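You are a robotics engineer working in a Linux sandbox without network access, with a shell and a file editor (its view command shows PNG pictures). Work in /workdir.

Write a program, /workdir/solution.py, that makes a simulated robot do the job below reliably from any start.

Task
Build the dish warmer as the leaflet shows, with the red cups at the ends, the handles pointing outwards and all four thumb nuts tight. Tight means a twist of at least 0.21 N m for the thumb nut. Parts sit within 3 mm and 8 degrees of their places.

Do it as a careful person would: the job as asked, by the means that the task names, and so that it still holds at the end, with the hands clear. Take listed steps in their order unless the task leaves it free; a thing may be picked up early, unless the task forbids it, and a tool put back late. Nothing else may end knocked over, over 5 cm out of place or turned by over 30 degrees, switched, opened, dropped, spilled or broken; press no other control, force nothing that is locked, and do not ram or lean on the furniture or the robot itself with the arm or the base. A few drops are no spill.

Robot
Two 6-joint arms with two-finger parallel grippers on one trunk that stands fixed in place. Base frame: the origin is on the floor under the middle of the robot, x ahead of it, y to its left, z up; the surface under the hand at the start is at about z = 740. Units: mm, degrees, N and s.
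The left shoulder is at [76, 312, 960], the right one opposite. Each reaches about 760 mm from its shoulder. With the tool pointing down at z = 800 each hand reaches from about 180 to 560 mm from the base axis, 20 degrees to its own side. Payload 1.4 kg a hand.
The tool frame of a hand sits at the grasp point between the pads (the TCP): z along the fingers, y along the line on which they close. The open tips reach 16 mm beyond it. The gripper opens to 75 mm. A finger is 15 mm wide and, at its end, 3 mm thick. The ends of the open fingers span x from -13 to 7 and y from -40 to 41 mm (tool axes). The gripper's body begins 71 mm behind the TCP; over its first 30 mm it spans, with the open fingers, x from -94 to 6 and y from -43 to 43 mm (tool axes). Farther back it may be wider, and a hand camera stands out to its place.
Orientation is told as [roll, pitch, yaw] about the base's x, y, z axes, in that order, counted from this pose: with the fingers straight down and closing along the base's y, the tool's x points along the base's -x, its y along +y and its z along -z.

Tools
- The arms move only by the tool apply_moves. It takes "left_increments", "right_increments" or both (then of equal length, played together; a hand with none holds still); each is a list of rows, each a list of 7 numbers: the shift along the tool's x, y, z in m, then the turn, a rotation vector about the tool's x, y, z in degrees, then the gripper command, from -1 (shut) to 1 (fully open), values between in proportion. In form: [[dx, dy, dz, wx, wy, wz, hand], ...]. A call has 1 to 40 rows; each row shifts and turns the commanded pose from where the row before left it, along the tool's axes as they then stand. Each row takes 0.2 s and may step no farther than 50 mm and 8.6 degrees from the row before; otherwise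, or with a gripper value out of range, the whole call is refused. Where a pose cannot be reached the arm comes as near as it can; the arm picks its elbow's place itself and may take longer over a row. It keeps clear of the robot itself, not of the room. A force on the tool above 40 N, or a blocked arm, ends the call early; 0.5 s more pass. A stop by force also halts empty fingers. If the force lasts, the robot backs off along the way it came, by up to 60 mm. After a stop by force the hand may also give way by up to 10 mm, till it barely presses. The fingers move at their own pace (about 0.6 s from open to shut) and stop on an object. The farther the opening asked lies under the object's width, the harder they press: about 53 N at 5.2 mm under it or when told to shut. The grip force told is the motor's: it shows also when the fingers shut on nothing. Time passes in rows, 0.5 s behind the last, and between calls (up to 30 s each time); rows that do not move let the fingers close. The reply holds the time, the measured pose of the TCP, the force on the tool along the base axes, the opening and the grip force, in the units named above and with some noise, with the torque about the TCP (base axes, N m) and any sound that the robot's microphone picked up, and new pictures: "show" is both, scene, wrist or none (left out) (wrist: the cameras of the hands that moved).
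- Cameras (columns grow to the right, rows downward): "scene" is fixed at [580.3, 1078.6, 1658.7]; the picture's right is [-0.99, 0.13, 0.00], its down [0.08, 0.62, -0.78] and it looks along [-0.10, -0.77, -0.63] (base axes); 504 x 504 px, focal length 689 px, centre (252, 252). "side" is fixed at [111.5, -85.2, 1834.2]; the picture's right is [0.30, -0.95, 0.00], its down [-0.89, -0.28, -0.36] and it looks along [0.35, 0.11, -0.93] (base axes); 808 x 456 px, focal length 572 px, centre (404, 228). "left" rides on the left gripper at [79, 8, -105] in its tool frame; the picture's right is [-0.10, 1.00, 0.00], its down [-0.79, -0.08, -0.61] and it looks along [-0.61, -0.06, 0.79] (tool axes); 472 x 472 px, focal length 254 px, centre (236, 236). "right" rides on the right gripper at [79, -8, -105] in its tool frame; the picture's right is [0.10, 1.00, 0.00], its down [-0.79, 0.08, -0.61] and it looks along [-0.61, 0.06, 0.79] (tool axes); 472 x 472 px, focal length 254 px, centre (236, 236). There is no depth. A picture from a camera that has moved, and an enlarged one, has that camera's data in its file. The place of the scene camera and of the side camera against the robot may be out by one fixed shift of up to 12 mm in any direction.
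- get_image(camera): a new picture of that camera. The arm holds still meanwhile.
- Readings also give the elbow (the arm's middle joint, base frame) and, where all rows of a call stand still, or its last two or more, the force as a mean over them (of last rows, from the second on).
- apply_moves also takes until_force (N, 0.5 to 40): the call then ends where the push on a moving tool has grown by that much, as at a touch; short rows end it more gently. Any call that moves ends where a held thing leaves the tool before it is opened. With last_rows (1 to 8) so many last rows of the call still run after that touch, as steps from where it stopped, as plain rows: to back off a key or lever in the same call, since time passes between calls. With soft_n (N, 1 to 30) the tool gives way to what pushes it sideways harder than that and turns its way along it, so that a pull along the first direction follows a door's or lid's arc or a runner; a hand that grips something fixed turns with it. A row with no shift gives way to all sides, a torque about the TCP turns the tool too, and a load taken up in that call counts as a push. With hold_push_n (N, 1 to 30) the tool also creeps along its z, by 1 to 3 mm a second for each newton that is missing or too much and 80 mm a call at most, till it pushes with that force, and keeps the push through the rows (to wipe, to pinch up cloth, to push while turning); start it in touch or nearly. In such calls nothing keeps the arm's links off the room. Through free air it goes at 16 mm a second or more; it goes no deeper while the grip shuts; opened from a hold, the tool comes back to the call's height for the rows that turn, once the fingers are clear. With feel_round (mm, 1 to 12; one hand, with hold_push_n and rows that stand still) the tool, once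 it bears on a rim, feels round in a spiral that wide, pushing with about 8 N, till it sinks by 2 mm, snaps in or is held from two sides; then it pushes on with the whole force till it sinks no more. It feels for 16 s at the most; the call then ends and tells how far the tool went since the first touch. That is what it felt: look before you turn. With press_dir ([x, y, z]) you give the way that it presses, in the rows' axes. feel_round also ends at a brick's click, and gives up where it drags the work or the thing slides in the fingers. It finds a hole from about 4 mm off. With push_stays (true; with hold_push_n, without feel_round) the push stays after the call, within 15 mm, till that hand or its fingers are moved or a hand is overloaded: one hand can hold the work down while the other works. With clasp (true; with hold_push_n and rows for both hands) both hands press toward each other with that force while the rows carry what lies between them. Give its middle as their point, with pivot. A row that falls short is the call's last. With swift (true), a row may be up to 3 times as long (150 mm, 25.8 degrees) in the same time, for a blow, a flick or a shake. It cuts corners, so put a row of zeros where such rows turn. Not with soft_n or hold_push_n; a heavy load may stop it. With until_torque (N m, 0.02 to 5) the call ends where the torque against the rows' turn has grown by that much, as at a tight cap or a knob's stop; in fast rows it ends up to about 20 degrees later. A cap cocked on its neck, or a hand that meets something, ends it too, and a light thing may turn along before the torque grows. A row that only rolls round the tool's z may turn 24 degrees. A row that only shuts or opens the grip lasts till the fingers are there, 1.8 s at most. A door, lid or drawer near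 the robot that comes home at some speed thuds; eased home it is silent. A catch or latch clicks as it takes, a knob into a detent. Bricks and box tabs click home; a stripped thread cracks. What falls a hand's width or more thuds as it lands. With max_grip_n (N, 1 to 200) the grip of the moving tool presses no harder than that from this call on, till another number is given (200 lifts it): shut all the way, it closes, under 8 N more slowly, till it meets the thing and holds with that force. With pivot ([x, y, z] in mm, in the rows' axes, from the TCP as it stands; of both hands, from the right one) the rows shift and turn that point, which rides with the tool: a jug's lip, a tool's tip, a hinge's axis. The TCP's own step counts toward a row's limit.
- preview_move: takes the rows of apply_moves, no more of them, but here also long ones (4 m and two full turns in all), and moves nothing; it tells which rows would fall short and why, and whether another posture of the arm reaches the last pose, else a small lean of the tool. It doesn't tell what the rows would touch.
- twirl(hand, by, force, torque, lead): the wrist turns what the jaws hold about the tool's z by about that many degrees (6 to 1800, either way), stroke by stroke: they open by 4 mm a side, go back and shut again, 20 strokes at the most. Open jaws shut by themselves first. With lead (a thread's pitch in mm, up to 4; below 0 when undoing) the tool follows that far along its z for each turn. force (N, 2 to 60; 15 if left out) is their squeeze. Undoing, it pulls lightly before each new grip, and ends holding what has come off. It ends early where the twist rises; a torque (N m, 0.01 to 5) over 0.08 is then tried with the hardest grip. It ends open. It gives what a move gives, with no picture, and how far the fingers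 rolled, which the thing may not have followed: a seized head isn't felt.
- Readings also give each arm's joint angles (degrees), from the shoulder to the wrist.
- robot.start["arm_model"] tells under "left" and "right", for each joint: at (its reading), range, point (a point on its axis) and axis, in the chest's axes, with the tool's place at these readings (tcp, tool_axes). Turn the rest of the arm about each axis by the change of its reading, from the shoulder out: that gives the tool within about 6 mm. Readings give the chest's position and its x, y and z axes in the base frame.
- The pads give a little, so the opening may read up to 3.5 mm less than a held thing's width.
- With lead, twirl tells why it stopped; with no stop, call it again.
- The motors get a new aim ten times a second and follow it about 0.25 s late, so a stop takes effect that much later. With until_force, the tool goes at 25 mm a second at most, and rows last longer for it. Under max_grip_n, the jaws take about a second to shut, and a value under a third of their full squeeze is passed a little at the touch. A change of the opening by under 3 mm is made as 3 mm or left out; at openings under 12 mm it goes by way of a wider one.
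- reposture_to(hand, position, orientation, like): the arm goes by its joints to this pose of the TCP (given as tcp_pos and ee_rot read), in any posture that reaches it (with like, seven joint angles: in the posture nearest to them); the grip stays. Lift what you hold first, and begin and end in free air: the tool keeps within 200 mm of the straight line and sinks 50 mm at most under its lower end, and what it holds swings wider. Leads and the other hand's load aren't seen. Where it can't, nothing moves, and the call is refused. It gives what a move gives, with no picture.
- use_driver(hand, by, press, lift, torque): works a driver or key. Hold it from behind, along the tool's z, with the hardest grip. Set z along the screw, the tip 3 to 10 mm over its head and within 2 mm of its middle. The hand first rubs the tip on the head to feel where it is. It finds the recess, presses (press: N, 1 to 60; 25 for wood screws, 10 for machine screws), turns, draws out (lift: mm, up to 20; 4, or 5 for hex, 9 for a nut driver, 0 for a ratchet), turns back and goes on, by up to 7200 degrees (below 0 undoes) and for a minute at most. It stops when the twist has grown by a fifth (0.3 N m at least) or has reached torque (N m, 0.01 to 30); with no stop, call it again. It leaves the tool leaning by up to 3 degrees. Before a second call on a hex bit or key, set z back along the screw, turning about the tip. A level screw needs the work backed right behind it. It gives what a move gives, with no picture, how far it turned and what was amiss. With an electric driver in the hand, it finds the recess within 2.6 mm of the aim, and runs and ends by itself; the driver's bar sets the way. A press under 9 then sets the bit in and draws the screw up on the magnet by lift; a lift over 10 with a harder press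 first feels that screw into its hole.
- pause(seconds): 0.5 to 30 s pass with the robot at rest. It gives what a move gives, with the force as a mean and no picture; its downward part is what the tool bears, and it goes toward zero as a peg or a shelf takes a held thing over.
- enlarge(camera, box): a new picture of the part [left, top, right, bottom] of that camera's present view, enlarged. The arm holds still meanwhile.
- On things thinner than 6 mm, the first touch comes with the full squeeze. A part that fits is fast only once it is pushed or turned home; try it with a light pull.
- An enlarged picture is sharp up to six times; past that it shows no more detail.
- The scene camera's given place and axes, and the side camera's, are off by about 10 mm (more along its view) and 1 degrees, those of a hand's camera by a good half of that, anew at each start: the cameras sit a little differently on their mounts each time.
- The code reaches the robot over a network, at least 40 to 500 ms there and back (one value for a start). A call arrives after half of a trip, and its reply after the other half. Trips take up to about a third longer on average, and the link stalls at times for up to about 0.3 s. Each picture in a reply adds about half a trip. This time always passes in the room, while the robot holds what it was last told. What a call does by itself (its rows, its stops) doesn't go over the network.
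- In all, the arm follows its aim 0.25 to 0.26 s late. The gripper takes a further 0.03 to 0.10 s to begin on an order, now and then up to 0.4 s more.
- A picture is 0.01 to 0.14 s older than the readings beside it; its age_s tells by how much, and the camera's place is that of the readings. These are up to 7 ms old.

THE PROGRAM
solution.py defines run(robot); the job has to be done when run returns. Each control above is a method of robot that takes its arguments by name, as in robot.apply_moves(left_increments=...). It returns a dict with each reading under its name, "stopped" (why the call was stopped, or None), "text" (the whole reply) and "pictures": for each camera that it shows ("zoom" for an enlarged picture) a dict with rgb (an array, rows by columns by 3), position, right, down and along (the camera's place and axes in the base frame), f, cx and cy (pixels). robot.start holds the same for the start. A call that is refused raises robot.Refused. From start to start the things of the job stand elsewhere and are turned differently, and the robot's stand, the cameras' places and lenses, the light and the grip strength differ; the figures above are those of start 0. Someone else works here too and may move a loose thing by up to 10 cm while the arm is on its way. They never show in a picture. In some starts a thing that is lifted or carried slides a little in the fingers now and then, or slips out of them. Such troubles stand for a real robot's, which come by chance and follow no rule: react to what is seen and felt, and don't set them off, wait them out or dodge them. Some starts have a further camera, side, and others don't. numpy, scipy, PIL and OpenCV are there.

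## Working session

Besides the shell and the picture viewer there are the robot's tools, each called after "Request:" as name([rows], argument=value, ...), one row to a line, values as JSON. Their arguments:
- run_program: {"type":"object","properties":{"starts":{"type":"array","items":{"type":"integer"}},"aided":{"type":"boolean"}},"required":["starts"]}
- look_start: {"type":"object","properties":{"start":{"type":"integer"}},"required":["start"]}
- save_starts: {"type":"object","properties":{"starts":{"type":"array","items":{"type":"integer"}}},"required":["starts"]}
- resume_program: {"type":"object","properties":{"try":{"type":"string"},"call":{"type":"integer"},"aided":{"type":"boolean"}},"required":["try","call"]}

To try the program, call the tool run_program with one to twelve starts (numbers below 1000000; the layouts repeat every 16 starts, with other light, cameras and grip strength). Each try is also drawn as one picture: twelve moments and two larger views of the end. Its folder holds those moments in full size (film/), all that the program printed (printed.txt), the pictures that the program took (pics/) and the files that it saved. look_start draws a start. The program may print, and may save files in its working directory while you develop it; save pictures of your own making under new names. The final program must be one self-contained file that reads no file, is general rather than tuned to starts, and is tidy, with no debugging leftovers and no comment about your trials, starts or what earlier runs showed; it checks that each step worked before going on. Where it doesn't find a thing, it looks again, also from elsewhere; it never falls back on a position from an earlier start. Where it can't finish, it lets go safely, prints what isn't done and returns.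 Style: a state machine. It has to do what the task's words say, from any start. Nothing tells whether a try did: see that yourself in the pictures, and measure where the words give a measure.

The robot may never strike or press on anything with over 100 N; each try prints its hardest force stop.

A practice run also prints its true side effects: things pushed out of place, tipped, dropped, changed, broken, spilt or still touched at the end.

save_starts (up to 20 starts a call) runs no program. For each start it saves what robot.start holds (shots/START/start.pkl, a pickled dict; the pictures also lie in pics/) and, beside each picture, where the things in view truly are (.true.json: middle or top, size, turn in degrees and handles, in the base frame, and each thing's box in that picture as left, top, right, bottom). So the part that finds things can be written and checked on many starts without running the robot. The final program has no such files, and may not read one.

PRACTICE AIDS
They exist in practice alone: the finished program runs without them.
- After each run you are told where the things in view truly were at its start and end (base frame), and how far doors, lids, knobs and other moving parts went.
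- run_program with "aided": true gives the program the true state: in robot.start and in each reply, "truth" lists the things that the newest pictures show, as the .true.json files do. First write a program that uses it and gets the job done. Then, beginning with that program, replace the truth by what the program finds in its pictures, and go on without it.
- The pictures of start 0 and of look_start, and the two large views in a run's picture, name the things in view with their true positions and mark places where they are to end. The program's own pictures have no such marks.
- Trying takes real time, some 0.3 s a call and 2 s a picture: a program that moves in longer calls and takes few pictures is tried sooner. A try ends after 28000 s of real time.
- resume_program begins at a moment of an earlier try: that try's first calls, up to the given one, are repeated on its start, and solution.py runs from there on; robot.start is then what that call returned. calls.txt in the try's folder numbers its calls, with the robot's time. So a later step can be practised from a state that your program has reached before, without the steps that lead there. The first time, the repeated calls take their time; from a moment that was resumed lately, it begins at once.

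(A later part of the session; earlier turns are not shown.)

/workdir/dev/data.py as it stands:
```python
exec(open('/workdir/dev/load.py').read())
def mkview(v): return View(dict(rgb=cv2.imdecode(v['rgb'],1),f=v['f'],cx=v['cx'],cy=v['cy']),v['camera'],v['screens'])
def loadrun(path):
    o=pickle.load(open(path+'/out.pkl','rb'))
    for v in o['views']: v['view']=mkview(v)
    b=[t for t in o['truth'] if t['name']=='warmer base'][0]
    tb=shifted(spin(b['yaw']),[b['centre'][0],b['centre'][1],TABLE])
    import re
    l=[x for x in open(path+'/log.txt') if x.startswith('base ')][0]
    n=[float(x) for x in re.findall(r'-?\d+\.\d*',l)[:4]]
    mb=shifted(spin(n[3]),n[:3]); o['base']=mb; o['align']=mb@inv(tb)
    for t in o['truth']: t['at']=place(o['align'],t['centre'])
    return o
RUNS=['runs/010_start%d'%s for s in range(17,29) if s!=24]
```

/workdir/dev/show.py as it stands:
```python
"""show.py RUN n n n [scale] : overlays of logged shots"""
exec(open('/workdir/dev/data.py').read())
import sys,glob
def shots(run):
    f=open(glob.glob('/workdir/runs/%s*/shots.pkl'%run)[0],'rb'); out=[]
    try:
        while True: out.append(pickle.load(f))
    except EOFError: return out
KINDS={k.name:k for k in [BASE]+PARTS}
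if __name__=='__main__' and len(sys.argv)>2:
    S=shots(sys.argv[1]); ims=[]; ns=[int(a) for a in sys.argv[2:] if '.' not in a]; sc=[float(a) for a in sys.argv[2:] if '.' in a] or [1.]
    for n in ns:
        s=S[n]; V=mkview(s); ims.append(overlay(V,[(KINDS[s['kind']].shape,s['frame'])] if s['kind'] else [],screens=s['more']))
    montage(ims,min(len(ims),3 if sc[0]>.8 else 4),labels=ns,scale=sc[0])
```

```bash
cd /workdir && sed -n 361,400p runs/031_start19/log.txt | cut -c1-230; echo ...; sed -n 643,717p runs/031_start19/log.txt | cut -c1-230
```

```text
== CHOOSE call 227 t 414.30 cpu 40.51
  plan tea light left 0.29 direct [648. 369. 748.] lean 30/30 put [348. -90. 792.]
== PICK call 227 t 414.30 cpu 40.68
    left 13 free miss [-2.62  2.25 -1.28 -0.3   0.56  0.17] lead [ 0.09  1.21 -1.08 -1.33 -0.61 -0.75] F [-12.7, -1.8, -0.7] w 52.20
    track tea light sup 0.57 seen 0.65 [-7.53 -0.67 12.41 -4.64  6.55  0.22] #103
    left 4 free miss [ 6.78 -0.4  17.99 -0.   -2.38  0.07] lead [-0.27  0.5  -1.26  0.87 -0.57  0.54] F [-5.9, -1.5, 0.1] w 52.20
SETBACK an arm has not got where it was sent
== RECOVER call 230 t 421.60 cpu 40.86
    left 7 touch miss [ 0.72 -1.   -0.14 -0.18 -0.2  -0.19] lead [-0.28 -1.89 -1.75  1.24 -0.61 -0.76] F [1.2, -0.6, -3.5] w 60.20
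== CHOOSE call 235 t 429.00 cpu 40.87
  plan tea light left 0.51 direct [648. 369. 748.] lean 30/30 put [354. -90. 792.]
== PICK call 235 t 429.00 cpu 41.74
    left 3 free miss [-3.03  2.13 -0.01  0.32  0.5  -0.09] lead [ 0.4   1.59  0.27 -1.15  0.64 -0.39] F [-0.8, 0.1, 2.0] w 52.20
    track tea light sup 0.57 seen 0.63 [-6.43 -0.12 10.31 -3.28  5.86  0.13] #104
    left 4 free miss [-0.64  1.06  2.03 -0.1  -0.05  0.35] lead [ 0.37  1.69  0.38 -0.78 -0.02  0.55] F [-0.2, 0.7, 3.3] w 52.20
    left 3 touch miss [-1.9  -0.41 -1.5  -0.05  0.45  0.05] lead [ 0.22  1.26  0.57 -1.04 -0.05 -0.86] F [-1.4, 0.5, 2.2] w 52.20
    left 1 touch miss [ 2.62  1.04  3.09  0.04 -0.46  0.15] lead [ 0.07  1.25 -0.42 -0.18 -0.02 -0.08] F [-5.5, -1.1, 1.4] w 52.20
    left 2 touch miss [-0.85 -0.01 -0.68 -0.01 -0.06 -0.  ] lead [ 0.26 -1.86 -0.   -0.28  0.02  0.01] F [13.5, 2.4, -3.3] w 52.20
    gripped [0.0] 38
SETBACK the fingers have missed the tea light
== RECOVER call 242 t 441.30 cpu 41.92
    left 7 touch miss [ 2.14 -1.76  0.84 -0.21 -0.49 -0.3 ] lead [-0.35 -2.06 -0.99  1.09 -0.53 -0.77] F [-1.4, -1.6, -4.2] w 8.00
== CHOOSE call 247 t 448.00 cpu 41.93
== SEARCH call 247 t 448.00 cpu 41.94
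    left 13 free miss [ 0.51 -1.87 -1.57 -0.15  0.47 -0.25] lead [-0.49 -1.24  1.01 -1.25 -0.83 -0.84] F [4.8, 0.3, -0.2] w 0.00
  searched tea light [(np.float64(0.63), array([658., 369., 751.]), 2)]
    left 7 free miss [-0.17 -4.07 -1.16 -0.54 -0.09 -0.43] lead [-0.15  1.15 -1.24  1.    1.33  0.65] F [-6.3, 3.5, -0.2] w 0.00
  searched tea light [(np.float64(0.69), array([659., 369., 748.]), 2)]
== CHOOSE call 251 t 455.10 cpu 42.10
  plan tea light left 0.68 direct [659. 369. 748.] lean 30/30 put [346. -97. 792.]
== PICK call 251 t 455.10 cpu 42.92
    left 19 free miss [ 0.44  0.46 -1.85 -0.02  0.21  0.  ] lead [-0.2   0.71 -0.33  0.32 -0.85  0.84] F [-14.3, -1.7, -0.7] w 52.10
    track tea light sup 0.93 seen 0.65 [ 2.42 -0.32 -0.73  1.09 -1.59 -0.01] #107
    left 5 free miss [ 1.4  -0.35  3.82 -0.18 -0.42  0.27] lead [-0.01  1.67  0.76 -0.78  0.05 -0.35] F [1.1, -0.4, 2.4] w 52.10
    left 3 touch miss [ 1.54 -0.4   3.12  0.08 -0.29 -0.28] lead [-0.05  1.43  1.11 -0.99  0.08 -0.58] F [1.2, 0.4, 2.5] w 52.10
    left 1 touch miss [ 1.22 -0.38  2.36 -0.1  -0.31  0.12] lead [-0.02 -0.26  0.8  -0.75  0.05  0.61] F [7.9, 0.9, 1.0] w 52.10
    gripped [36.2] 38
    left 6 free miss [ 1.87 -0.1   0.66  0.07 -0.39 -0.  ] lead [-0.04 -2.21  0.91  0.99 -0.05 -0.02] F [13.8, 1.5, -1.3] w 36.20
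    track tea light sup 0.84 seen 0.77 [-0.07 -1.15  2.86  0.05  0.24 -0.02] #108
    in hand [ 3.32 -0.21 15.7 ] [-0.51 -0.   -0.86]
...
== LIFT_GRID call 377 t 689.10 cpu 49.92
  grid risk inf
  haul 0.72 [520.  30. 746.] 90.00 height 8.00
    left 14 free miss [-0.66  5.47  2.29  0.07 -0.12  0.65] lead [ 0.21  2.15 -2.28  1.15  0.67  0.69] F [-11.7, 3.8, -0.9] w 35.80
    right 14 free miss [-2.92  2.04 -0.03 -0.    0.31  0.2 ] lead [-0.02  1.72 -1.81 -0.77  0.95  0.69] F [-12.2, -5.0, -0.4] w 36.20
    track grid sup 0.90 seen 0.28 [ 0.95 -0.08 -0.15  0.25 -1.41  0.07] #179
    track grid sup 0.92 seen 0.50 [ 1.29 -3.38 -0.59 -0.19 -0.83 -0.22] #180
    left 5 free miss [-5.25  1.18 -2.22 -0.02  0.76 -0.26] lead [ 0.34  2.67 -2.18  0.05 -0.54 -0.59] F [-5.8, 1.4, 2.0] w 35.80
    right 5 free miss [-5.85 -0.89 -5.93 -0.48  1.5   0.55] lead [-0.31  0.84  0.8  -1.88 -0.52 -0.42] F [-7.5, -3.1, 1.8] w 36.20
    left 2 touch miss [ 1.02  1.14  3.56 -0.08 -0.13  0.28] lead [ 0.36  1.44 -0.54 -1.31  0.82  0.63] F [-15.4, 3.7, 0.2] w 35.80
    right 2 touch miss [-2.23  0.42 -2.51 -0.18  0.5   0.1 ] lead [-0.11  1.06  0.86 -1.19  0.89  0.78] F [4.1, 2.2, 2.8] w 36.20
    left 1 touch miss [-0.41  1.9   1.55  0.16 -0.03  0.06] lead [ 0.37  0.1  -0.05 -0.54 -0.09 -0.65] F [12.8, -2.1, 1.1] w 35.80
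    right 1 touch miss [-1.75  0.72 -1.1  -0.09  0.31  0.05] lead [-0.36  1.32 -1.22  0.52 -0.   -0.08] F [-8.4, -2.5, 0.9] w 36.20
    gripped [21.5, 21.5] 22
    left 2 touch miss [-1.66  1.31 -5.8  -0.1   0.5   0.14] lead [ 0.13 -3.09 -1.58  0.74  0.2  -0.11] F [12.4, -3.0, -6.6] w 21.50
    right 2 touch miss [-1.97  0.52 -4.82 -0.01  0.5  -0.  ] lead [-0.08 -3.08 -1.34  0.59  0.19 -0.15] F [1.2, 0.5, -4.4] w 21.50
    weight (array([ 0.13, -3.09, -1.58,  0.74,  0.2 , -0.11]), array([ 0.  , -0.44, -0.25, -0.15,  0.06, -0.  ])) (array([-0.08, -3.08, -1.34,  0.59,  0.19, -0.15]), array([ 0.  , -0.41, -0.23, -0.1 ,  0.06,  0.  ]))
    left 1 touch miss [-2.55  0.3  -4.94 -0.03  0.7   0.1 ] lead [ 0.25 -3.02 -1.42  0.29  0.99 -0.95] F [5.1, -0.4, -5.5] w 21.50
    right 1 touch miss [-2.97  0.24 -3.62 -0.1   0.6   0.05] lead [-0.1  -2.65 -1.01 -0.14  1.03 -0.91] F [13.1, 6.2, -4.4] w 21.50
    weight (array([ 0.25, -3.02, -1.42,  0.29,  0.99, -0.95]), array([ 0.  , -0.43, -0.25, -0.15,  0.06, -0.  ])) (array([-0.1 , -2.65, -1.01, -0.14,  1.03, -0.91]), array([ 0.  , -0.41, -0.23, -0.1 ,  0.06,  0.  ]))
    left 24 touch miss [-6.86  1.07 -5.39  0.36  1.65  0.73] lead [ 0.06 -2.51  0.43 -2.39  0.53 -0.02] F [8.9, -2.8, -5.5] w 21.50
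    right 24 touch miss [-5.51 -0.06 -5.28  0.46  1.5   0.44] lead [ 0.38 -2.5   0.24 -1.3   2.18  0.86] F [6.3, 3.4, -5.2] w 21.50
    weight (array([ 0.06, -2.51,  0.43, -2.39,  0.53, -0.02]), array([ 0.  , -0.34, -0.21, -0.14,  0.09, -0.  ])) (array([ 0.38, -2.5 ,  0.24, -1.3 ,  2.18,  0.86]), array([-0.  , -0.31, -0.18, -0.1 ,  0.06,  0.  ]))
    left 2 touch miss [-2.68  1.15  0.87 -0.11  0.44  0.67] lead [-0.21  1.29  0.17 -1.52 -0.97 -1.45] F [2.3, -1.2, 0.7] w 21.50
    right 2 touch miss [-1.91  0.27  1.45  0.02  0.4   0.51] lead [ 0.22  1.21 -0.47 -1.4   1.34  0.36] F [-0.9, -0.3, 1.3] w 21.50
    weight (array([-0.21,  1.29,  0.17, -1.52, -0.97, -1.45]), array([ 0.  , -0.34, -0.21, -0.14,  0.09, -0.  ])) (array([ 0.22,  1.21, -0.47, -1.4 ,  1.34,  0.36]), array([ 0.  , -0.31, -0.18, -0.1 ,  0.08,  0.  ]))
    left 5 free miss [ 0.36 -0.93  3.57 -0.22 -0.81 -0.09] lead [-0.09 -1.03 -1.81  1.55 -0.02 -0.  ] F [-2.5, 0.8, -4.7] w 31.40
    right 5 free miss [ 1.37  0.57  0.77  0.26 -0.5  -0.05] lead [ 0.02 -1.5  -1.34  1.35 -0.   -0.04] F [-0.6, 0.3, -2.8] w 31.40
    track grid sup 0.91 seen 0.29 [-1.62 -0.44 -1.15  0.04 -1.24  0.54] #181
== CHOOSE call 395 t 723.40 cpu 50.35
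== LIFT_GRID call 395 t 723.40 cpu 50.35
  grid risk 0.27
    right 11 free miss [-2.28 -1.05 -1.31  0.35  0.04 -0.05] lead [ 0.35  0.98 -1.55  0.82 -0.59 -0.26] F [-4.3, 2.8, -2.9] w 31.40
    left 9 free miss [-2.82 -1.44 -3.09 -0.41  0.44  0.15] lead [-0.32  1.2  -1.81  1.09 -0.43  0.46] F [-7.9, 2.2, -1.5] w 36.50
    right 12 free miss [ 0.73  2.94 -2.36 -0.14  0.4   0.21] lead [-0.04  0.12  0.42 -1.61  0.88  0.73] F [-6.7, -3.4, -0.4] w 36.50
    track grid sup 0.91 seen 0.44 [-0.54  1.31 -1.06 -0.07 -0.86  0.2 ] #182
    track grid sup 0.91 seen 0.45 [-1.66 -2.42 -1.58 -0.24 -0.68 -0.11] #183
    left 5 free miss [-0.13  0.63  1.12  0.38 -0.06 -0.13] lead [-0.31  1.38  0.71 -0.96  0.52 -0.65] F [0.6, -0.5, 2.2] w 36.50
    right 5 free miss [-0.51  1.27  1.71 -0.04  0.    0.43] lead [-0.41  1.42  0.82 -1.04  0.03 -0.54] F [0.3, 1.0, 2.9] w 36.50
    left 2 touch miss [-0.51 -1.49  1.46 -0.01  0.04 -0.13] lead [-0.18  1.4   0.79 -1.05 -0.86  0.75] F [0.9, -0.4, 3.2] w 36.50
    right 2 touch miss [-0.18  1.26  1.72  0.16 -0.2  -0.02] lead [-0.36  1.61  0.44 -0.62  0.04  0.65] F [-0.9, 0.3, 2.0] w 36.50
    gripped [21.5, 21.5] 22
    !! apply_moves stopped in row 7 (right hand): the held thing left the tool; the commanded pose is now the measured one | left joints allow a turn about the tool's z of: [140.0, -100.0] right joints allow a turn about the tool'
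SETBACK the grid has slipped out of the hand
== RECOVER call 404 t 743.10 cpu 50.65
    left 10 touch miss [-3.27 -6.7   3.42 -1.53  0.68 -1.33] lead [-0.52  1.37  0.54 -1.45  1.01 -0.2 ] F [0.2, -0.7, 4.5] w 21.50
    left 5 free miss [ 2.07 -4.21  2.12 -1.26 -0.29 -0.23] lead [-0.01 -1.89 -0.7   0.94  1.15 -0.08] F [-0.5, -0.3, -3.5] w 31.40
    left 7 touch miss [ 0.67 -1.57  1.52 -1.17 -0.2  -0.1 ] lead [-0.01 -1.51 -1.39  1.2   1.11 -0.76] F [-1.3, 0.0, -3.8] w 39.50
    right 7 touch miss [ 0.95 -0.41  1.1   0.29 -0.51 -0.31] lead [ 0.36 -1.25 -1.64  1.35  0.01  0.59] F [-0.1, -0.4, -3.6] w 8.00
== CHOOSE call 416 t 763.20 cpu 50.70
== SEARCH call 416 t 763.20 cpu 50.70
    right 10 free miss [ 1.04  0.48  0.42 -0.13 -0.39 -0.14] lead [-0.36 -0.77  0.65  0.95 -0.79 -1.07] F [3.9, -2.3, 2.0] w 8.00
    left 22 free miss [-0.32  0.66  0.46  0.01  0.27 -0.09] lead [ 0.33 -0.89  0.66 -1.18  1.16 -0.76] F [2.9, -4.7, -1.0] w 0.00
  searched grid [(np.float64(0.75), array([509.,  21., 746.]), 0)]
    left 7 free miss [-0.7  -0.56 -1.57 -0.59  0.2   0.19] lead [ 0.2   1.35 -1.3   1.15  1.33  0.61] F [-3.7, 13.1, -0.7] w 0.00
  searched grid [(np.float64(0.82), array([509.,  21., 747.]), 0)]
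== CHOOSE call 421 t 776.50 cpu 53.00
== LIFT_GRID call 421 t 776.50 cpu 53.00
  grid risk 0.33
    left 25 free miss [ 2.01 -0.45  2.64 -0.41 -0.27  0.2 ] lead [-0.12  1.26 -0.64 -0.93 -0.61  0.61] F [-5.2, 1.1, 1.0] w 36.00
    right 11 free miss [-0.64  2.43  0.55 -0.21  0.1   0.25] lead [-0.14  0.96 -0.62 -1.24  0.69  0.71] F [-7.5, -3.8, 0.5] w 36.00
    track grid sup 0.91 seen 0.31 [ 3.36  0.88 -1.44 -0.06 -0.98  0.15] #186
    track grid sup 0.90 seen 0.48 [ 2.85 -1.88 -2.32 -0.3  -0.82 -0.19] #187
    left 5 free miss [ 1.27 -0.13  1.59  0.25 -0.09 -0.32] lead [-0.29  1.17  1.24 -1.18  0.72 -0.45] F [0.7, -1.3, 3.6] w 36.00
    right 5 free miss [-1.02  1.05  0.31 -0.12  0.1   0.51] lead [-0.44  1.24  0.72 -0.93 -0.86 -0.48] F [-0.8, 1.4, 2.6] w 36.00
    left 2 touch miss [ 0.89 -1.85  2.22 -0.12  0.02 -0.37] lead [-0.12  1.24  1.3  -1.32 -0.67  0.99] F [0.9, -1.0, 3.5] w 36.00
    right 2 touch miss [-1.    1.25  0.92  0.08 -0.11 -0.03] lead [-0.43  1.5   0.39 -0.64 -0.02  0.58] F [0.2, 1.4, 2.7] w 36.00
    left 1 touch miss [ 1.92 -1.29  3.41  0.06 -0.18  0.01] lead [-0.36 -0.34  1.47 -1.43  0.72  0.72] F [3.6, -1.4, 0.5] w 36.00
    right 1 touch miss [-1.51  1.03 -0.22 -0.12 -0.    0.21] lead [-0.48  1.34 -1.4   0.84 -0.11 -0.8 ] F [-8.2, -2.2, 1.4] w 36.00
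    left 1 touch miss [ 0.43 -1.31  1.82 -0.02  0.01 -0.53] lead [-0.34 -0.31  1.05 -1.14 -0.69 -0.41] F [5.4, -2.6, -0.5] w 36.00
    right 1 touch miss [-1.95  1.85 -0.16  0.08  0.09  0.16] lead [-0.52  1.35 -1.4   0.81 -0.79 -0.13] F [-7.3, -2.2, 1.0] w 36.00
    gripped [21.7, 21.7] 22
    left 14 touch miss [-1.46 -2.12 -3.69 -0.01  0.49  0.21] lead [-0.09 -2.06  0.46 -0.71  0.98  0.21] F [7.2, -3.7, -0.8] w 21.70
    right 14 touch miss [-0.7   1.48 -1.68 -0.07  0.32  0.24] lead [-0.03 -1.62  0.61 -0.74  0.96  0.75] F [5.9, 3.5, -1.5] w 21.70
== FIT call 431 t 801.40 cpu 53.33
```

```bash
cd /workdir && cat dev/src/30_view.py dev/src/33_kinds.py dev/src/35_find.py; python3 dev/show.py 031_start15 176 177 0.8; cp /tmp/v.png /tmp/a.png; python3 dev/show.py 031_start19 103 107 0.8
```

```text
# ---------------------------------------------------------------- fitting shapes to pictures

RANDOM = np.random.default_rng(0)

# The range of each colour in log(red / green), log(blue / green) and log(green).
COLOURS = {
    "red": ((0.42, -0.52, 0), (3, 0.2, 6)),
    "blue": ((-0.9, -0.05, 0), (0.12, 3, 6)),
    "green": ((-0.9, -0.6, 0), (0.0, -0.12, 6)),
    "white": ((-0.12, -0.31, 4.6), (0.16, 0.1, 6)),
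    "black": ((-0.05, -0.36, 0), (0.26, 0.1, 4.75)),
    "brass": ((-0.1, -5, 0), (0.8, -0.82, 6)),
    "brown": ((0.46, -0.8, 0), (0.9, -0.3, 6)),
    "pale": ((0.03, -0.52, 4.4), (0.29, -0.25, 6)),
}


class View:
    """A picture, the pose of its camera and the solids known to block its sight."""

    def __init__(self, picture, camera, screens=NOTHING):
        self.rgb = np.ascontiguousarray(picture["rgb"], np.uint8)
        self.size = np.array(self.rgb.shape[1::-1])
        self.f, self.centre = picture["f"], np.array([picture["cx"], picture["cy"]]) - 0.5
        self.camera, self.screens = camera, screens
        self.suggestions, self._fields = {}, {}

    @cached_property
    def tone(self):
        return cv2.GaussianBlur(16 * np.sqrt(self.rgb.astype(np.float32) + 4), (0, 0), 0.8)

    @cached_property
    def halved(self):
        cx, cy = (self.centre + 0.5) / 2
        small = cv2.resize(self.rgb, None, fx=0.5, fy=0.5, interpolation=cv2.INTER_AREA)
        return View(dict(rgb=small, f=self.f / 2, cx=cx, cy=cy), self.camera, self.screens)

    @cached_property
    def hues(self):
        logs = np.log(cv2.GaussianBlur(self.rgb, (0, 0), 0.8).astype(np.float32) + 4)
        return cv2.transform(logs, np.array([[1.0, -1, 0], [0, -1, 1], [0, 1, 0]]))

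    def coloured(self, colour):
        return cv2.inRange(self.hues, *COLOURS[colour])

    @property
    def eye(self):
        return self.camera[:3, 3]

    def project(self, points):
        local = (points - self.eye) @ self.camera[:3, :3]
        return self.centre + self.f * local[..., :2] / np.maximum(local[..., 2:], 1)

    def ray(self, pixels):
        local = np.insert((pixels - self.centre) / self.f, 2, 1.0, axis=-1)
        return local @ self.camera[:3, :3].T

    def on_level(self, pixels, z):
        ray = self.ray(pixels)
        return self.eye + ray * (z - self.eye[2]) / np.minimum(ray[..., 2:], -1e-3)

    def inside(self, pixels, margin=3):
        return ((pixels >= margin) & (pixels < self.size - margin)).all(-1)

    def field(self, blur):
        """The direction of the sharp edges near each pixel, as a doubled angle."""
        if not self._fields:
            gx, gy = (cv2.Sobel(self.tone, -1, k, 1 - k) / 8 for k in (1, 0))
            xx, xy, yy = (np.einsum("ijk,ijk->ij", a, b) for a, b in ((gx, gx), (gx, gy), (gy, gy)))
            strength = np.sqrt(xx + yy)
            sharp = np.maximum(strength - cv2.GaussianBlur(strength, (0, 0), 2.5), 0)
            scale = sharp ** 2 / (sharp ** 2 + 1.5 ** 2) / (xx + yy + 1e-3)
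            self._fields[0] = np.dstack([(xx - yy) * scale, 2 * xy * scale])
        if blur not in self._fields:
            self._fields[blur] = cv2.GaussianBlur(self._fields[0], (0, 0), blur) * max(1, blur / 1.3)
        return self._fields[blur]


def sample(image, pixels):
    return cv2.remap(image, np.ascontiguousarray(pixels, np.float32), None, cv2.INTER_LINEAR)


class Trace:
    """The edges of a shape where a view should show them, and how they move with its pose."""

    def __init__(self, view, shape, frame, screens=NOTHING, most=None):
        points, tangents, bright, weight = shape.outline(frame, view.eye)
        keep = np.flatnonzero((weight > 0) & view.inside(view.project(points)))
        framed = weight[keep].sum() / max(weight.sum(), 1)
        if most and len(keep) > most:
            keep = keep[np.linspace(0, len(keep) - 1, most).astype(int)]
        if len(shape.solids) > 1:
            keep = keep[~hidden(points[keep], view.eye, shape.solids_at(frame), 1.3)]
        bare = max(len(keep), 1)
        keep = keep[~hidden(points[keep], view.eye, np.concatenate([view.screens, screens]))]
        self.seen = framed * len(keep) / bare
        self.view, self.keep, self.points, self.weight = view, keep, points[keep], weight[keep]
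        self.pixels = view.project(self.points)
        axes = view.camera[:3, :3].T
        depth = (self.points - view.eye) @ axes[2]
        slant = (self.pixels - view.centre) / view.f
        shift = (axes[:2] - slant[..., None] * axes[2]) * (view.f / depth)[:, None, None]
        lever = (self.points - frame[:3, 3])[:, None]
        self.motion = np.concatenate([shift, np.cross(lever, shift) * RAD], -1)
        self.along = unit(np.einsum("nij,nj->ni", shift, tangents[keep]))
        self.normal = self.along[:, ::-1] * [1, -1]
        self.across = np.einsum("ni,nij->nj", self.normal, self.motion)
        self.shading = np.sign(np.einsum("nj,nj->n", self.across[:, :3], bright[keep]))
        nx, ny = self.normal.T
        self.doubled = np.c_[nx * nx - ny * ny, 2 * nx * ny] * self.weight[:, None]

    def match(self, steps, blur):
        """How well the picture's edges agree with the trace after each of the steps."""
        moved = self.pixels + (steps @ self.motion.reshape(-1, 6).T).reshape(len(steps), -1, 2)
        found = sample(self.view.field(blur), moved)
        return found.reshape(len(steps), -1) @ self.doubled.ravel() / self.weight.sum()

    def peaks(self, reach):
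        """Offsets along the normals, and strengths, of the edges within reach of the trace."""
        offsets = np.arange(-reach - 1, reach + 1.1, 0.5)
        line = self.pixels[:, None] + offsets[:, None] * self.normal[:, None]
        tone = sum(sample(self.view.tone, line + k * self.along[:, None]) for k in (-1.5, 0, 1.5))
        slope = (tone[:, 2:] - tone[:, :-2]) / 3
        size = np.linalg.norm(slope, axis=2)
        before, here, after = size[:, :-2], size[:, 1:-1], size[:, 2:]
        peak = (here >= before) & (here > after)
        peak &= slope[:, 1:-1].sum(2) * self.shading[:, None] >= 0
        fine = 0.25 * (before - after) / np.minimum(before - 2 * here + after, -1e-6)
        strength = peak * here ** 2 / (here ** 2 + 4.0 ** 2)
        return offsets[2:-2] + fine.clip(-0.25, 0.25), strength


@dataclass
class Fit:
    frame: np.ndarray
    information: np.ndarray    # what the pictures alone tell about the pose
    support: float             # share of the visible edges that were found
    seen: float                # share of the edges that were visible
    vagueness: float           # by what share the thing's size may be out

    @property
    def merit(self):
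        return self.support * min(1, 0.5 + self.seen)


def search(view, shape, frame, doubt, screens):
    """Tries many poses within the doubt, ever closer round the best ones."""
    trace = Trace(view, shape, frame, screens, most=130)
    if len(trace.keep) < 8:
        return frame
    root = np.linalg.cholesky(doubt)
    stretch = trace.across @ root
    sizes, ways = np.linalg.eigh(stretch.T @ stretch / len(stretch))
    sizes, ways = np.sqrt(np.maximum(sizes, 1e-6)), root @ ways
    blurs = [b for b in (8, 5, 3, 2, 1.3) if b <= max(2, sizes.max() / 2)]
    count = int(np.clip(30 * np.prod(np.maximum(1, sizes / blurs[0])), 400, 4000))
    tries = RANDOM.normal(size=(count, 6)) * 1.2 * (sizes > 0.5)
    for blur in blurs:
        for _ in range(2):
            score = trace.match(tries @ ways.T, blur) - 0.004 * np.sum(tries ** 2, 1)
            best = tries[np.argsort(-score)[:25]]
            shake = RANDOM.normal(size=(250, 6)) * np.minimum(0.7 * blur / sizes, 0.5)
            tries = np.vstack([best, np.repeat(best, 10, 0) + shake * (sizes > 0.5)])
    return nudged(frame, ways @ best[0])


def fit(view, shape, guess, doubt, screens, frame):
    """Draws a shape from a start near the guess onto the edges of a view."""
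    prior = np.linalg.inv(doubt)
    for reach, widths in ((6, (2.5, 1.8, 1.3, 1.0)), (3, (1.0, 0.8, 0.7, 0.7))):
        trace = Trace(view, shape, frame, screens, most=400)
        if len(trace.keep) < 6:
            return Fit(guess, np.zeros((6, 6)), 0.0, 0.0, 0.0)
        play = shape.tolerance * view.f / np.median(np.linalg.norm(trace.points - view.eye, axis=1))
        offsets, strength = trace.peaks(reach + round(2 * play))
        step, pull = np.zeros(6), gap(frame, guess)
        for width in np.hypot(widths, play):
            miss = offsets - (trace.across @ step)[:, None]
            share = strength * np.exp(-0.5 * (miss / width) ** 2)
            total = share.sum(1)
            trust = trace.weight * total / (total + 0.15) / (1 + width ** 2)
            target = (share * miss).sum(1) / (total + 1e-9)
            information = trace.across.T @ (trace.across * trust[:, None])
            step += np.linalg.solve(information + prior,
                                    trace.across.T @ (trust * target) + prior @ (pull - step))
        frame = nudged(frame, step)
    found = (strength * np.exp(-0.5 * miss ** 2 / (1.1 ** 2 + play ** 2))).max(1)
    return Fit(frame, information, float(np.average(found, weights=trace.weight)), trace.seen,
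               0.15 / np.linalg.norm(np.ptp(trace.points, axis=0) + 1))


def best_fit(view, shape, guess, doubt, screens=NOTHING, searches=2):
    """The best of a fit that starts at the guess and of some that search round it first."""
    starts = [guess] + [search(view, shape, guess, doubt, screens) for _ in range(searches)]
    if searches and view.f > 2 * np.linalg.norm(guess[:3, 3] - view.eye):
        starts.append(best_fit(view.halved, shape, guess, doubt, screens, searches).frame)
    fits = [fit(view, shape, guess, doubt, screens, start) for start in starts]
    return max(fits, key=lambda fitted: fitted.merit)


def about(eye, frame, slack):
    """The doubt about where a camera sees a thing, from the doubt about the camera's pose."""
    lever = np.eye(6)
    lever[:3, 3:] = np.cross(np.eye(3), frame[:3, 3] - eye).T * RAD
    return lever @ slack @ lever.T


def blur_of(fitted, eye, slack):
    """The doubt left by a fit: that of its edges, of the camera's pose and of the thing's size."""
    sight = np.r_[fitted.frame[:3, 3] - eye, 0, 0, 0] * fitted.vagueness
    return (2 * np.linalg.inv(fitted.information + 1e-4 * np.eye(6))
            + about(eye, fitted.frame, slack) + np.outer(sight, sight))


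# ---------------------------------------------------------------- kinds of things and their seats

@dataclass
class Site:
    """Two opposite faces that the fingers can hold: their middle, normal, distance and height."""
    point: np.ndarray
    axis: np.ndarray
    width: float
    height: float


@dataclass(eq=False)
class Kind:
    name: str
    shape: Shape
    colour: str
    count: int
    rests: list                  # how it may rest: a tilt about its x, and headings worth trying
    lean: float                  # how far it may lean beyond that
    sites: tuple = ()
    round: bool = False
    mirror: np.ndarray = None    # an axis about which half a turn changes nothing
    weight: float = 0.0

    def resting(self):
        """Its resting poses over the origin of the table."""
        for tilt, headings in self.rests:
            frame = spin(tilt, X)
            frame[2, 3] = TABLE - place(frame, self.shape.skin)[:, 2].min()
            yield from spin(np.array(headings, float)) @ frame

    def alike(self, frame):
        """The poses in which it looks as in this one."""
        frames = frame[None]
        if self.round:
            frames = frame @ spin(np.degrees(np.arctan2(frame[2, 1], frame[2, 0])) + every(15))
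        if self.mirror is not None:
            frames = np.concatenate([frames, frames @ spin(180, self.mirror)])
        return frames

    def nearest(self, goal, frame):
        """Of the poses in which it looks as in the goal, the one least turned from the frame."""
        goals = [goal] if self.mirror is None else [goal, goal @ spin(180, self.mirror)]
        if self.round:
            goals = [pose(g[:3, 3], rot(swing(frame[:3, 2], g[:3, 2])) @ frame[:3, :3]) for g in goals]
        return min(goals, key=lambda g: np.linalg.norm(gap(frame, g)[3:]))


def every(step, end=360):
    return np.arange(0.0, end, step)


UPRIGHT = (0, [0])
NUT_HEIGHT, PITCH = 14.0, 1.5
BASE = Kind("base", base_shape(), "green", 1, [(0, every(6))], 0.5, weight=22.0, sites=[
    Site(rod + 86 * Z, axis, 8, 0) for rod in RODS for axis in disc(1, 0, 18)[:9]])
RED_CUP, BLUE_CUP = (
    Kind(colour + " cup", round_shape(23.5, 20, (20.6, 0)), colour, 2, [UPRIGHT], 8,
         [Site(ORIGIN, Y, 47, 20)], round=True) for colour in ("red", "blue"))
LIGHT = Kind("tea light", round_shape(19, 16), "white", 4, [UPRIGHT], 8,
             [Site(ORIGIN, Y, 38, 16)], round=True)
SNUFFER = Kind("snuffer", snuffer_shape(), "brass", 1, [UPRIGHT, (90, every(24))], 8,
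               [Site(-6 * Z, Y, 24, 12)], round=True)
PILLAR = Kind("pillar", round_shape(10, 55, (4.5, 4.5)), "white", 4, [UPRIGHT, (90, every(15, 180))],
              5, [Site(ORIGIN, Y, 20, 55), Site(ORIGIN, Z, 55, 0)], round=True, mirror=Y)
GRID = Kind("grid", grid_shape(), "black", 1, [(0, every(4, 180))], 1, mirror=Z, weight=2.0, sites=[
    Site(np.array([x, y, 0]), X, 22, 12) for x in (-145, 145) for y in (-37.5, 0, 37.5)])
HANDLE = Kind("handle", handle_shape(), "brown", 2, [(0, every(9))], 4, [
    Site(ORIGIN, X, 22, 10), Site(np.array([44.2, 0, 3]), X, 15.5, 16),
    Site(np.array([24, 32, 0]), Y, 10, 10), Site(np.array([24, -32, 0]), Y, 10, 10)])
NUT = Kind("thumb nut", nut_shape(), "brass", 4, [UPRIGHT, (40, every(45))], 8,
           [Site(2.5 * Z, Y, 27.6, 9)], round=True)
BOARDS = [Kind("board", board_shape(length, pegs), "pale", 1, [(0, every(4, 33) - 16)], 0.5)
          for length, pegs in ((280, [(69, y, 0) for y in (-105, -35, 35, 105)]), (240, [(11, -96, 0)]))]
PARTS = [RED_CUP, BLUE_CUP, LIGHT, SNUFFER, PILLAR, GRID, HANDLE, NUT]


@dataclass(eq=False)
class Seat:
    """The place of a part on the base."""
    kind: Kind
    frame: np.ndarray
    entry: float         # how far over its seat the part first meets what takes it
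    drop: float = 1.0    # how far over its seat it may be let go
    lean: float = 6.0    # how far it may lean till the nuts press it down
    thread: float = 0.0  # how far it has to be screwed down

    def holds(self, thing, base):
        step = gap(self.kind.nearest(base.frame @ self.frame, thing.frame), thing.frame)
        return (np.linalg.norm(step[:2]) < 3 and -3 < step[2] < 3 + self.thread + self.lean / 12
                and np.linalg.norm(step[3:]) < self.lean)


def seats():
    """All the seats, in the order of the leaflet."""
    pillar_top = PLATE + 55
    grid_top, handle_top = pillar_top + 12, pillar_top + 22
    cups = zip((RED_CUP, BLUE_CUP, BLUE_CUP, RED_CUP), RINGS)
    return (
        [Seat(kind, pose(ring + (PLATE + 10) * Z), 4, 0) for kind, ring in cups]
        + [Seat(LIGHT, pose(ring + (PLATE + 20) * Z), 8, 1) for ring in RINGS]
        + [Seat(SNUFFER, pose(PEG + (PLATE + 12) * Z), 14, 2)]
        + [Seat(PILLAR, pose(rod + (PLATE + 27.5) * Z), ROD_TOP - PLATE, 2) for rod in RODS]
        + [Seat(GRID, pose((pillar_top + 6) * Z), ROD_TOP - pillar_top)]
        + [Seat(HANDLE, spin(turn) @ pose((145, 0, grid_top + 5)), ROD_TOP - grid_top, 2, lean=13)
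           for turn in (0, 180)]
        + [Seat(NUT, pose(rod + (handle_top + NUT_HEIGHT / 2) * Z), ROD_TOP - handle_top, 6, thread=8)
           for rod in RODS])


# ---------------------------------------------------------------- finding things

SLACK = spread(0.7, 0.7, 0.2, 0.2)    # how well the pose of a calibrated camera is known
EXACT = spread(0.1, 0.1, 0.02, 0.02)


def lit_patches(shape, frame):
    """The patches of a shape that face the lamps, and their normals."""
    normals = shape.patches[1] @ frame[:3, :3].T
    return place(frame, shape.patches[0])[normals[:, 2] > 0.6], normals[normals[:, 2] > 0.6]


@dataclass(eq=False)
class Thing:
    kind: Kind
    frame: np.ndarray
    doubt: np.ndarray = None
    merit: float = 0.0

    @property
    def solids(self):
        return self.kind.shape.solids_at(self.frame)

    @property
    def skin(self):
        return place(self.frame, self.kind.shape.skin)

    def move(self, motion):
        turn = np.kron(np.eye(2), motion[:3, :3])
        self.frame, self.doubt = motion @ self.frame, turn @ self.doubt @ turn.T

    def fitted(self, view, screens, searches, more=0.0):
        doubt = self.doubt + about(view.eye, self.frame, SLACK) + more
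        return best_fit(view, self.kind.shape, self.frame, doubt, screens, searches)

    def sighted(self, view, screens, searches):
        """Fits the thing in a view; the support is cut down where the colour is wrong."""
        fitted = self.fitted(view, screens, searches)
        points, normals = lit_patches(self.kind.shape, fitted.frame)
        points = points[(np.sum(normals * unit(view.eye - points), 1) > 0.2)
                        & view.inside(view.project(points))]
        points = points[::len(points) // 60 + 1]
        points = points[~hidden(points, view.eye, np.concatenate([view.screens, screens]))]
        if len(points) > 5:
            share = sample(view.coloured(self.kind.colour), view.project(points)[None]).mean() / 255
            fitted.support *= min(1, 0.5 + share)
        return fitted

    def update(self, frame, blur):
        gain = self.doubt @ np.linalg.inv(self.doubt + blur)
        self.frame = nudged(self.frame, gain @ gap(self.frame, frame))
        self.doubt = self.doubt - gain @ self.doubt

    def weigh(self, views, screens=NOTHING):
        """Refines the pose in all the views that show it, and notes how well they bear it out."""
        sums = np.array([0.2, 0.5])
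        for view in views:
            if view.inside(view.project(self.skin)).any():
                fitted = self.sighted(view, screens, searches=1)
                if fitted.seen > 0.3:
                    sums += fitted.seen ** 2 * np.array([fitted.support, 1])
                    if fitted.support > 0.5:
                        self.update(fitted.frame, blur_of(fitted, view.eye, SLACK))
        self.merit = sums[0] / sums[1]

    def track(self, view, screens, drift, jump, least=0.48):
        """Follows the thing into a new view; it has drifted a little, or else it has jumped."""
        self.doubt = self.doubt + drift
        fitted = self.fitted(view, screens, 2)
        for more in (jump * spread(1, 1, 0, 0), jump):
            if fitted.support < 0.78:
                wider = self.fitted(view, screens, 3, more)
                fitted = wider if wider.merit > fitted.merit + 0.03 else fitted
        log('    track', self.kind.name, 'sup %.2f seen %.2f' % (fitted.support, fitted.seen), gap(self.frame, fitted.frame), shot(view, self.kind, fitted.frame, screens))  #dev
        if fitted.support < least or fitted.seen < 0.04:
            return False
        step, blur = gap(self.frame, fitted.frame), blur_of(fitted, view.eye, EXACT)
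        if step @ np.linalg.solve(self.doubt + blur, step) > 20:
            self.doubt = self.doubt + jump
        self.update(fitted.frame, blur)
        self.merit = fitted.support
        return True

    def overlaps(self, other):
        """Whether the two would have to go through one another."""
        if np.linalg.norm(gap(self.frame, other.frame)[:3]) > 250:
            return False
        if (self.kind in BOARDS) != (other.kind in BOARDS):
            return False
        return any((clearance(place(a.frame, a.kind.shape.core), 0, b.solids, 0, -np.inf) < -2.5).any()
                   for a, b in ((self, other), (other, self)))


def solids_of(things):
    return np.concatenate([NOTHING] + [thing.solids for thing in things])


def scan(view, kind, level=0.0):
    """Resting poses at which the colours and edges of a view suggest a thing, the best first."""
    shape, found = kind.shape, []
    size = np.ptp(shape.skin, axis=0).max()
    stride = 2 if size < 100 else 3 if size < 200 else 4
    mask = cv2.erode(view.coloured(kind.colour), np.ones((2, 2)))
    rows, columns = np.nonzero(cv2.dilate(mask, np.ones((stride ** 2 + 1,) * 2))[::stride, ::stride])
    pixels = np.c_[columns, rows] * stride
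    for rest in shifted(np.array(list(kind.resting())), level * Z):
        tops = lit_patches(shape, rest)[0]
        mark = tops.mean(0) if kind in BOARDS else min(tops, key=lambda p: np.hypot(p[0], p[1]))
        spots = view.on_level(pixels, mark[2] + (4 if size < 200 else 0)) - mark
        spots = spots[(spots[:, 0] > 130) & (spots[:, 0] < 790) & (abs(spots[:, 1]) < 680)]
        cells = (spots[:, :2] // max(70, size / 2)) @ [1, 1000]
        for steps in (spots[cells == key] for key in np.unique(cells)):
            middle = steps.mean(0)
            trace = Trace(view, shape, shifted(rest, middle), most=70 if size < 200 else 120)
            if trace.seen > 0.25 and len(trace.keep) > 10:
                score = trace.match(np.c_[steps - middle, 0 * steps], stride) * min(1, 0.5 + trace.seen)
                for _ in range(2):
                    best = score.argmax()
                    found.append((score[best], shifted(rest, steps[best])))
                    score[np.linalg.norm(steps - steps[best], axis=1) < 25] = -1
    chosen = []
    for score, frame in sorted(found, key=lambda item: -item[0])[:300]:
        near = [other for other in chosen if np.linalg.norm(frame[:3, 3] - other[:3, 3]) < 22]
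        if score > 0.12 and len(near) < 3 and all(
                np.linalg.norm(gap(frame, other)[3:]) > 20 for other in near):
            chosen.append(frame)
    return chosen[:8 + 2 * kind.count]


def suggestions(view, kind, level):
    """The things of a kind that one view seems to show at about this height over the table."""
    if (kind, level) not in view.suggestions:
        view.suggestions[kind, level] = things = []
        for frame in scan(view, kind, level):
            thing = Thing(kind, frame, spread(4, 4, kind.lean, 5))
            fitted = thing.sighted(view, NOTHING, 0)
            if fitted.support > 0.52 and fitted.seen > 0.3:
                thing.update(fitted.frame, blur_of(fitted, view.eye, SLACK))
                things.append(replace(thing, merit=fitted.merit))
    return [replace(thing) for thing in view.suggestions[kind, level]]


def compatible(things, known):
    """The things of the greatest merit that can all be there together, the surest first."""
    clash = lru_cache(maxsize=None)(Thing.overlaps)

    def admitted(order):
        found = []
        for thing in order:
            fellows = sum(other.kind is thing.kind for other in [*known, *found])
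            if fellows < thing.kind.count and not any(clash(thing, other) for other in found):
                found.append(thing)
        return found

    ranked, best = sorted(things, key=lambda thing: -thing.merit), []
    for thing in ranked:
        best = max(best, admitted([thing, *best, *ranked]),
                   key=lambda found: sum(one.merit - 0.5 for one in found))
    return sorted(best, key=lambda thing: -thing.merit)


def identify(views, kinds, known, levels=(0.0,)):
    """The things of these kinds that the views show besides the known ones."""
    candidates = [thing for case in itertools.product(views, kinds, levels) for thing in suggestions(*case)]
    weighed, screens = [], solids_of(thing for thing in known if thing.kind not in BOARDS)
    for thing in sorted(candidates, key=lambda thing: -thing.merit):
        twins = [other for other in weighed if other.kind is thing.kind and other.overlaps(thing)]
        if len(twins) < 3 and not any(thing.overlaps(other) for other in known):
            thing.weigh(views, screens)
            weighed.append(thing)
    return compatible([thing for thing in weighed if thing.merit > 0.52], known)
```

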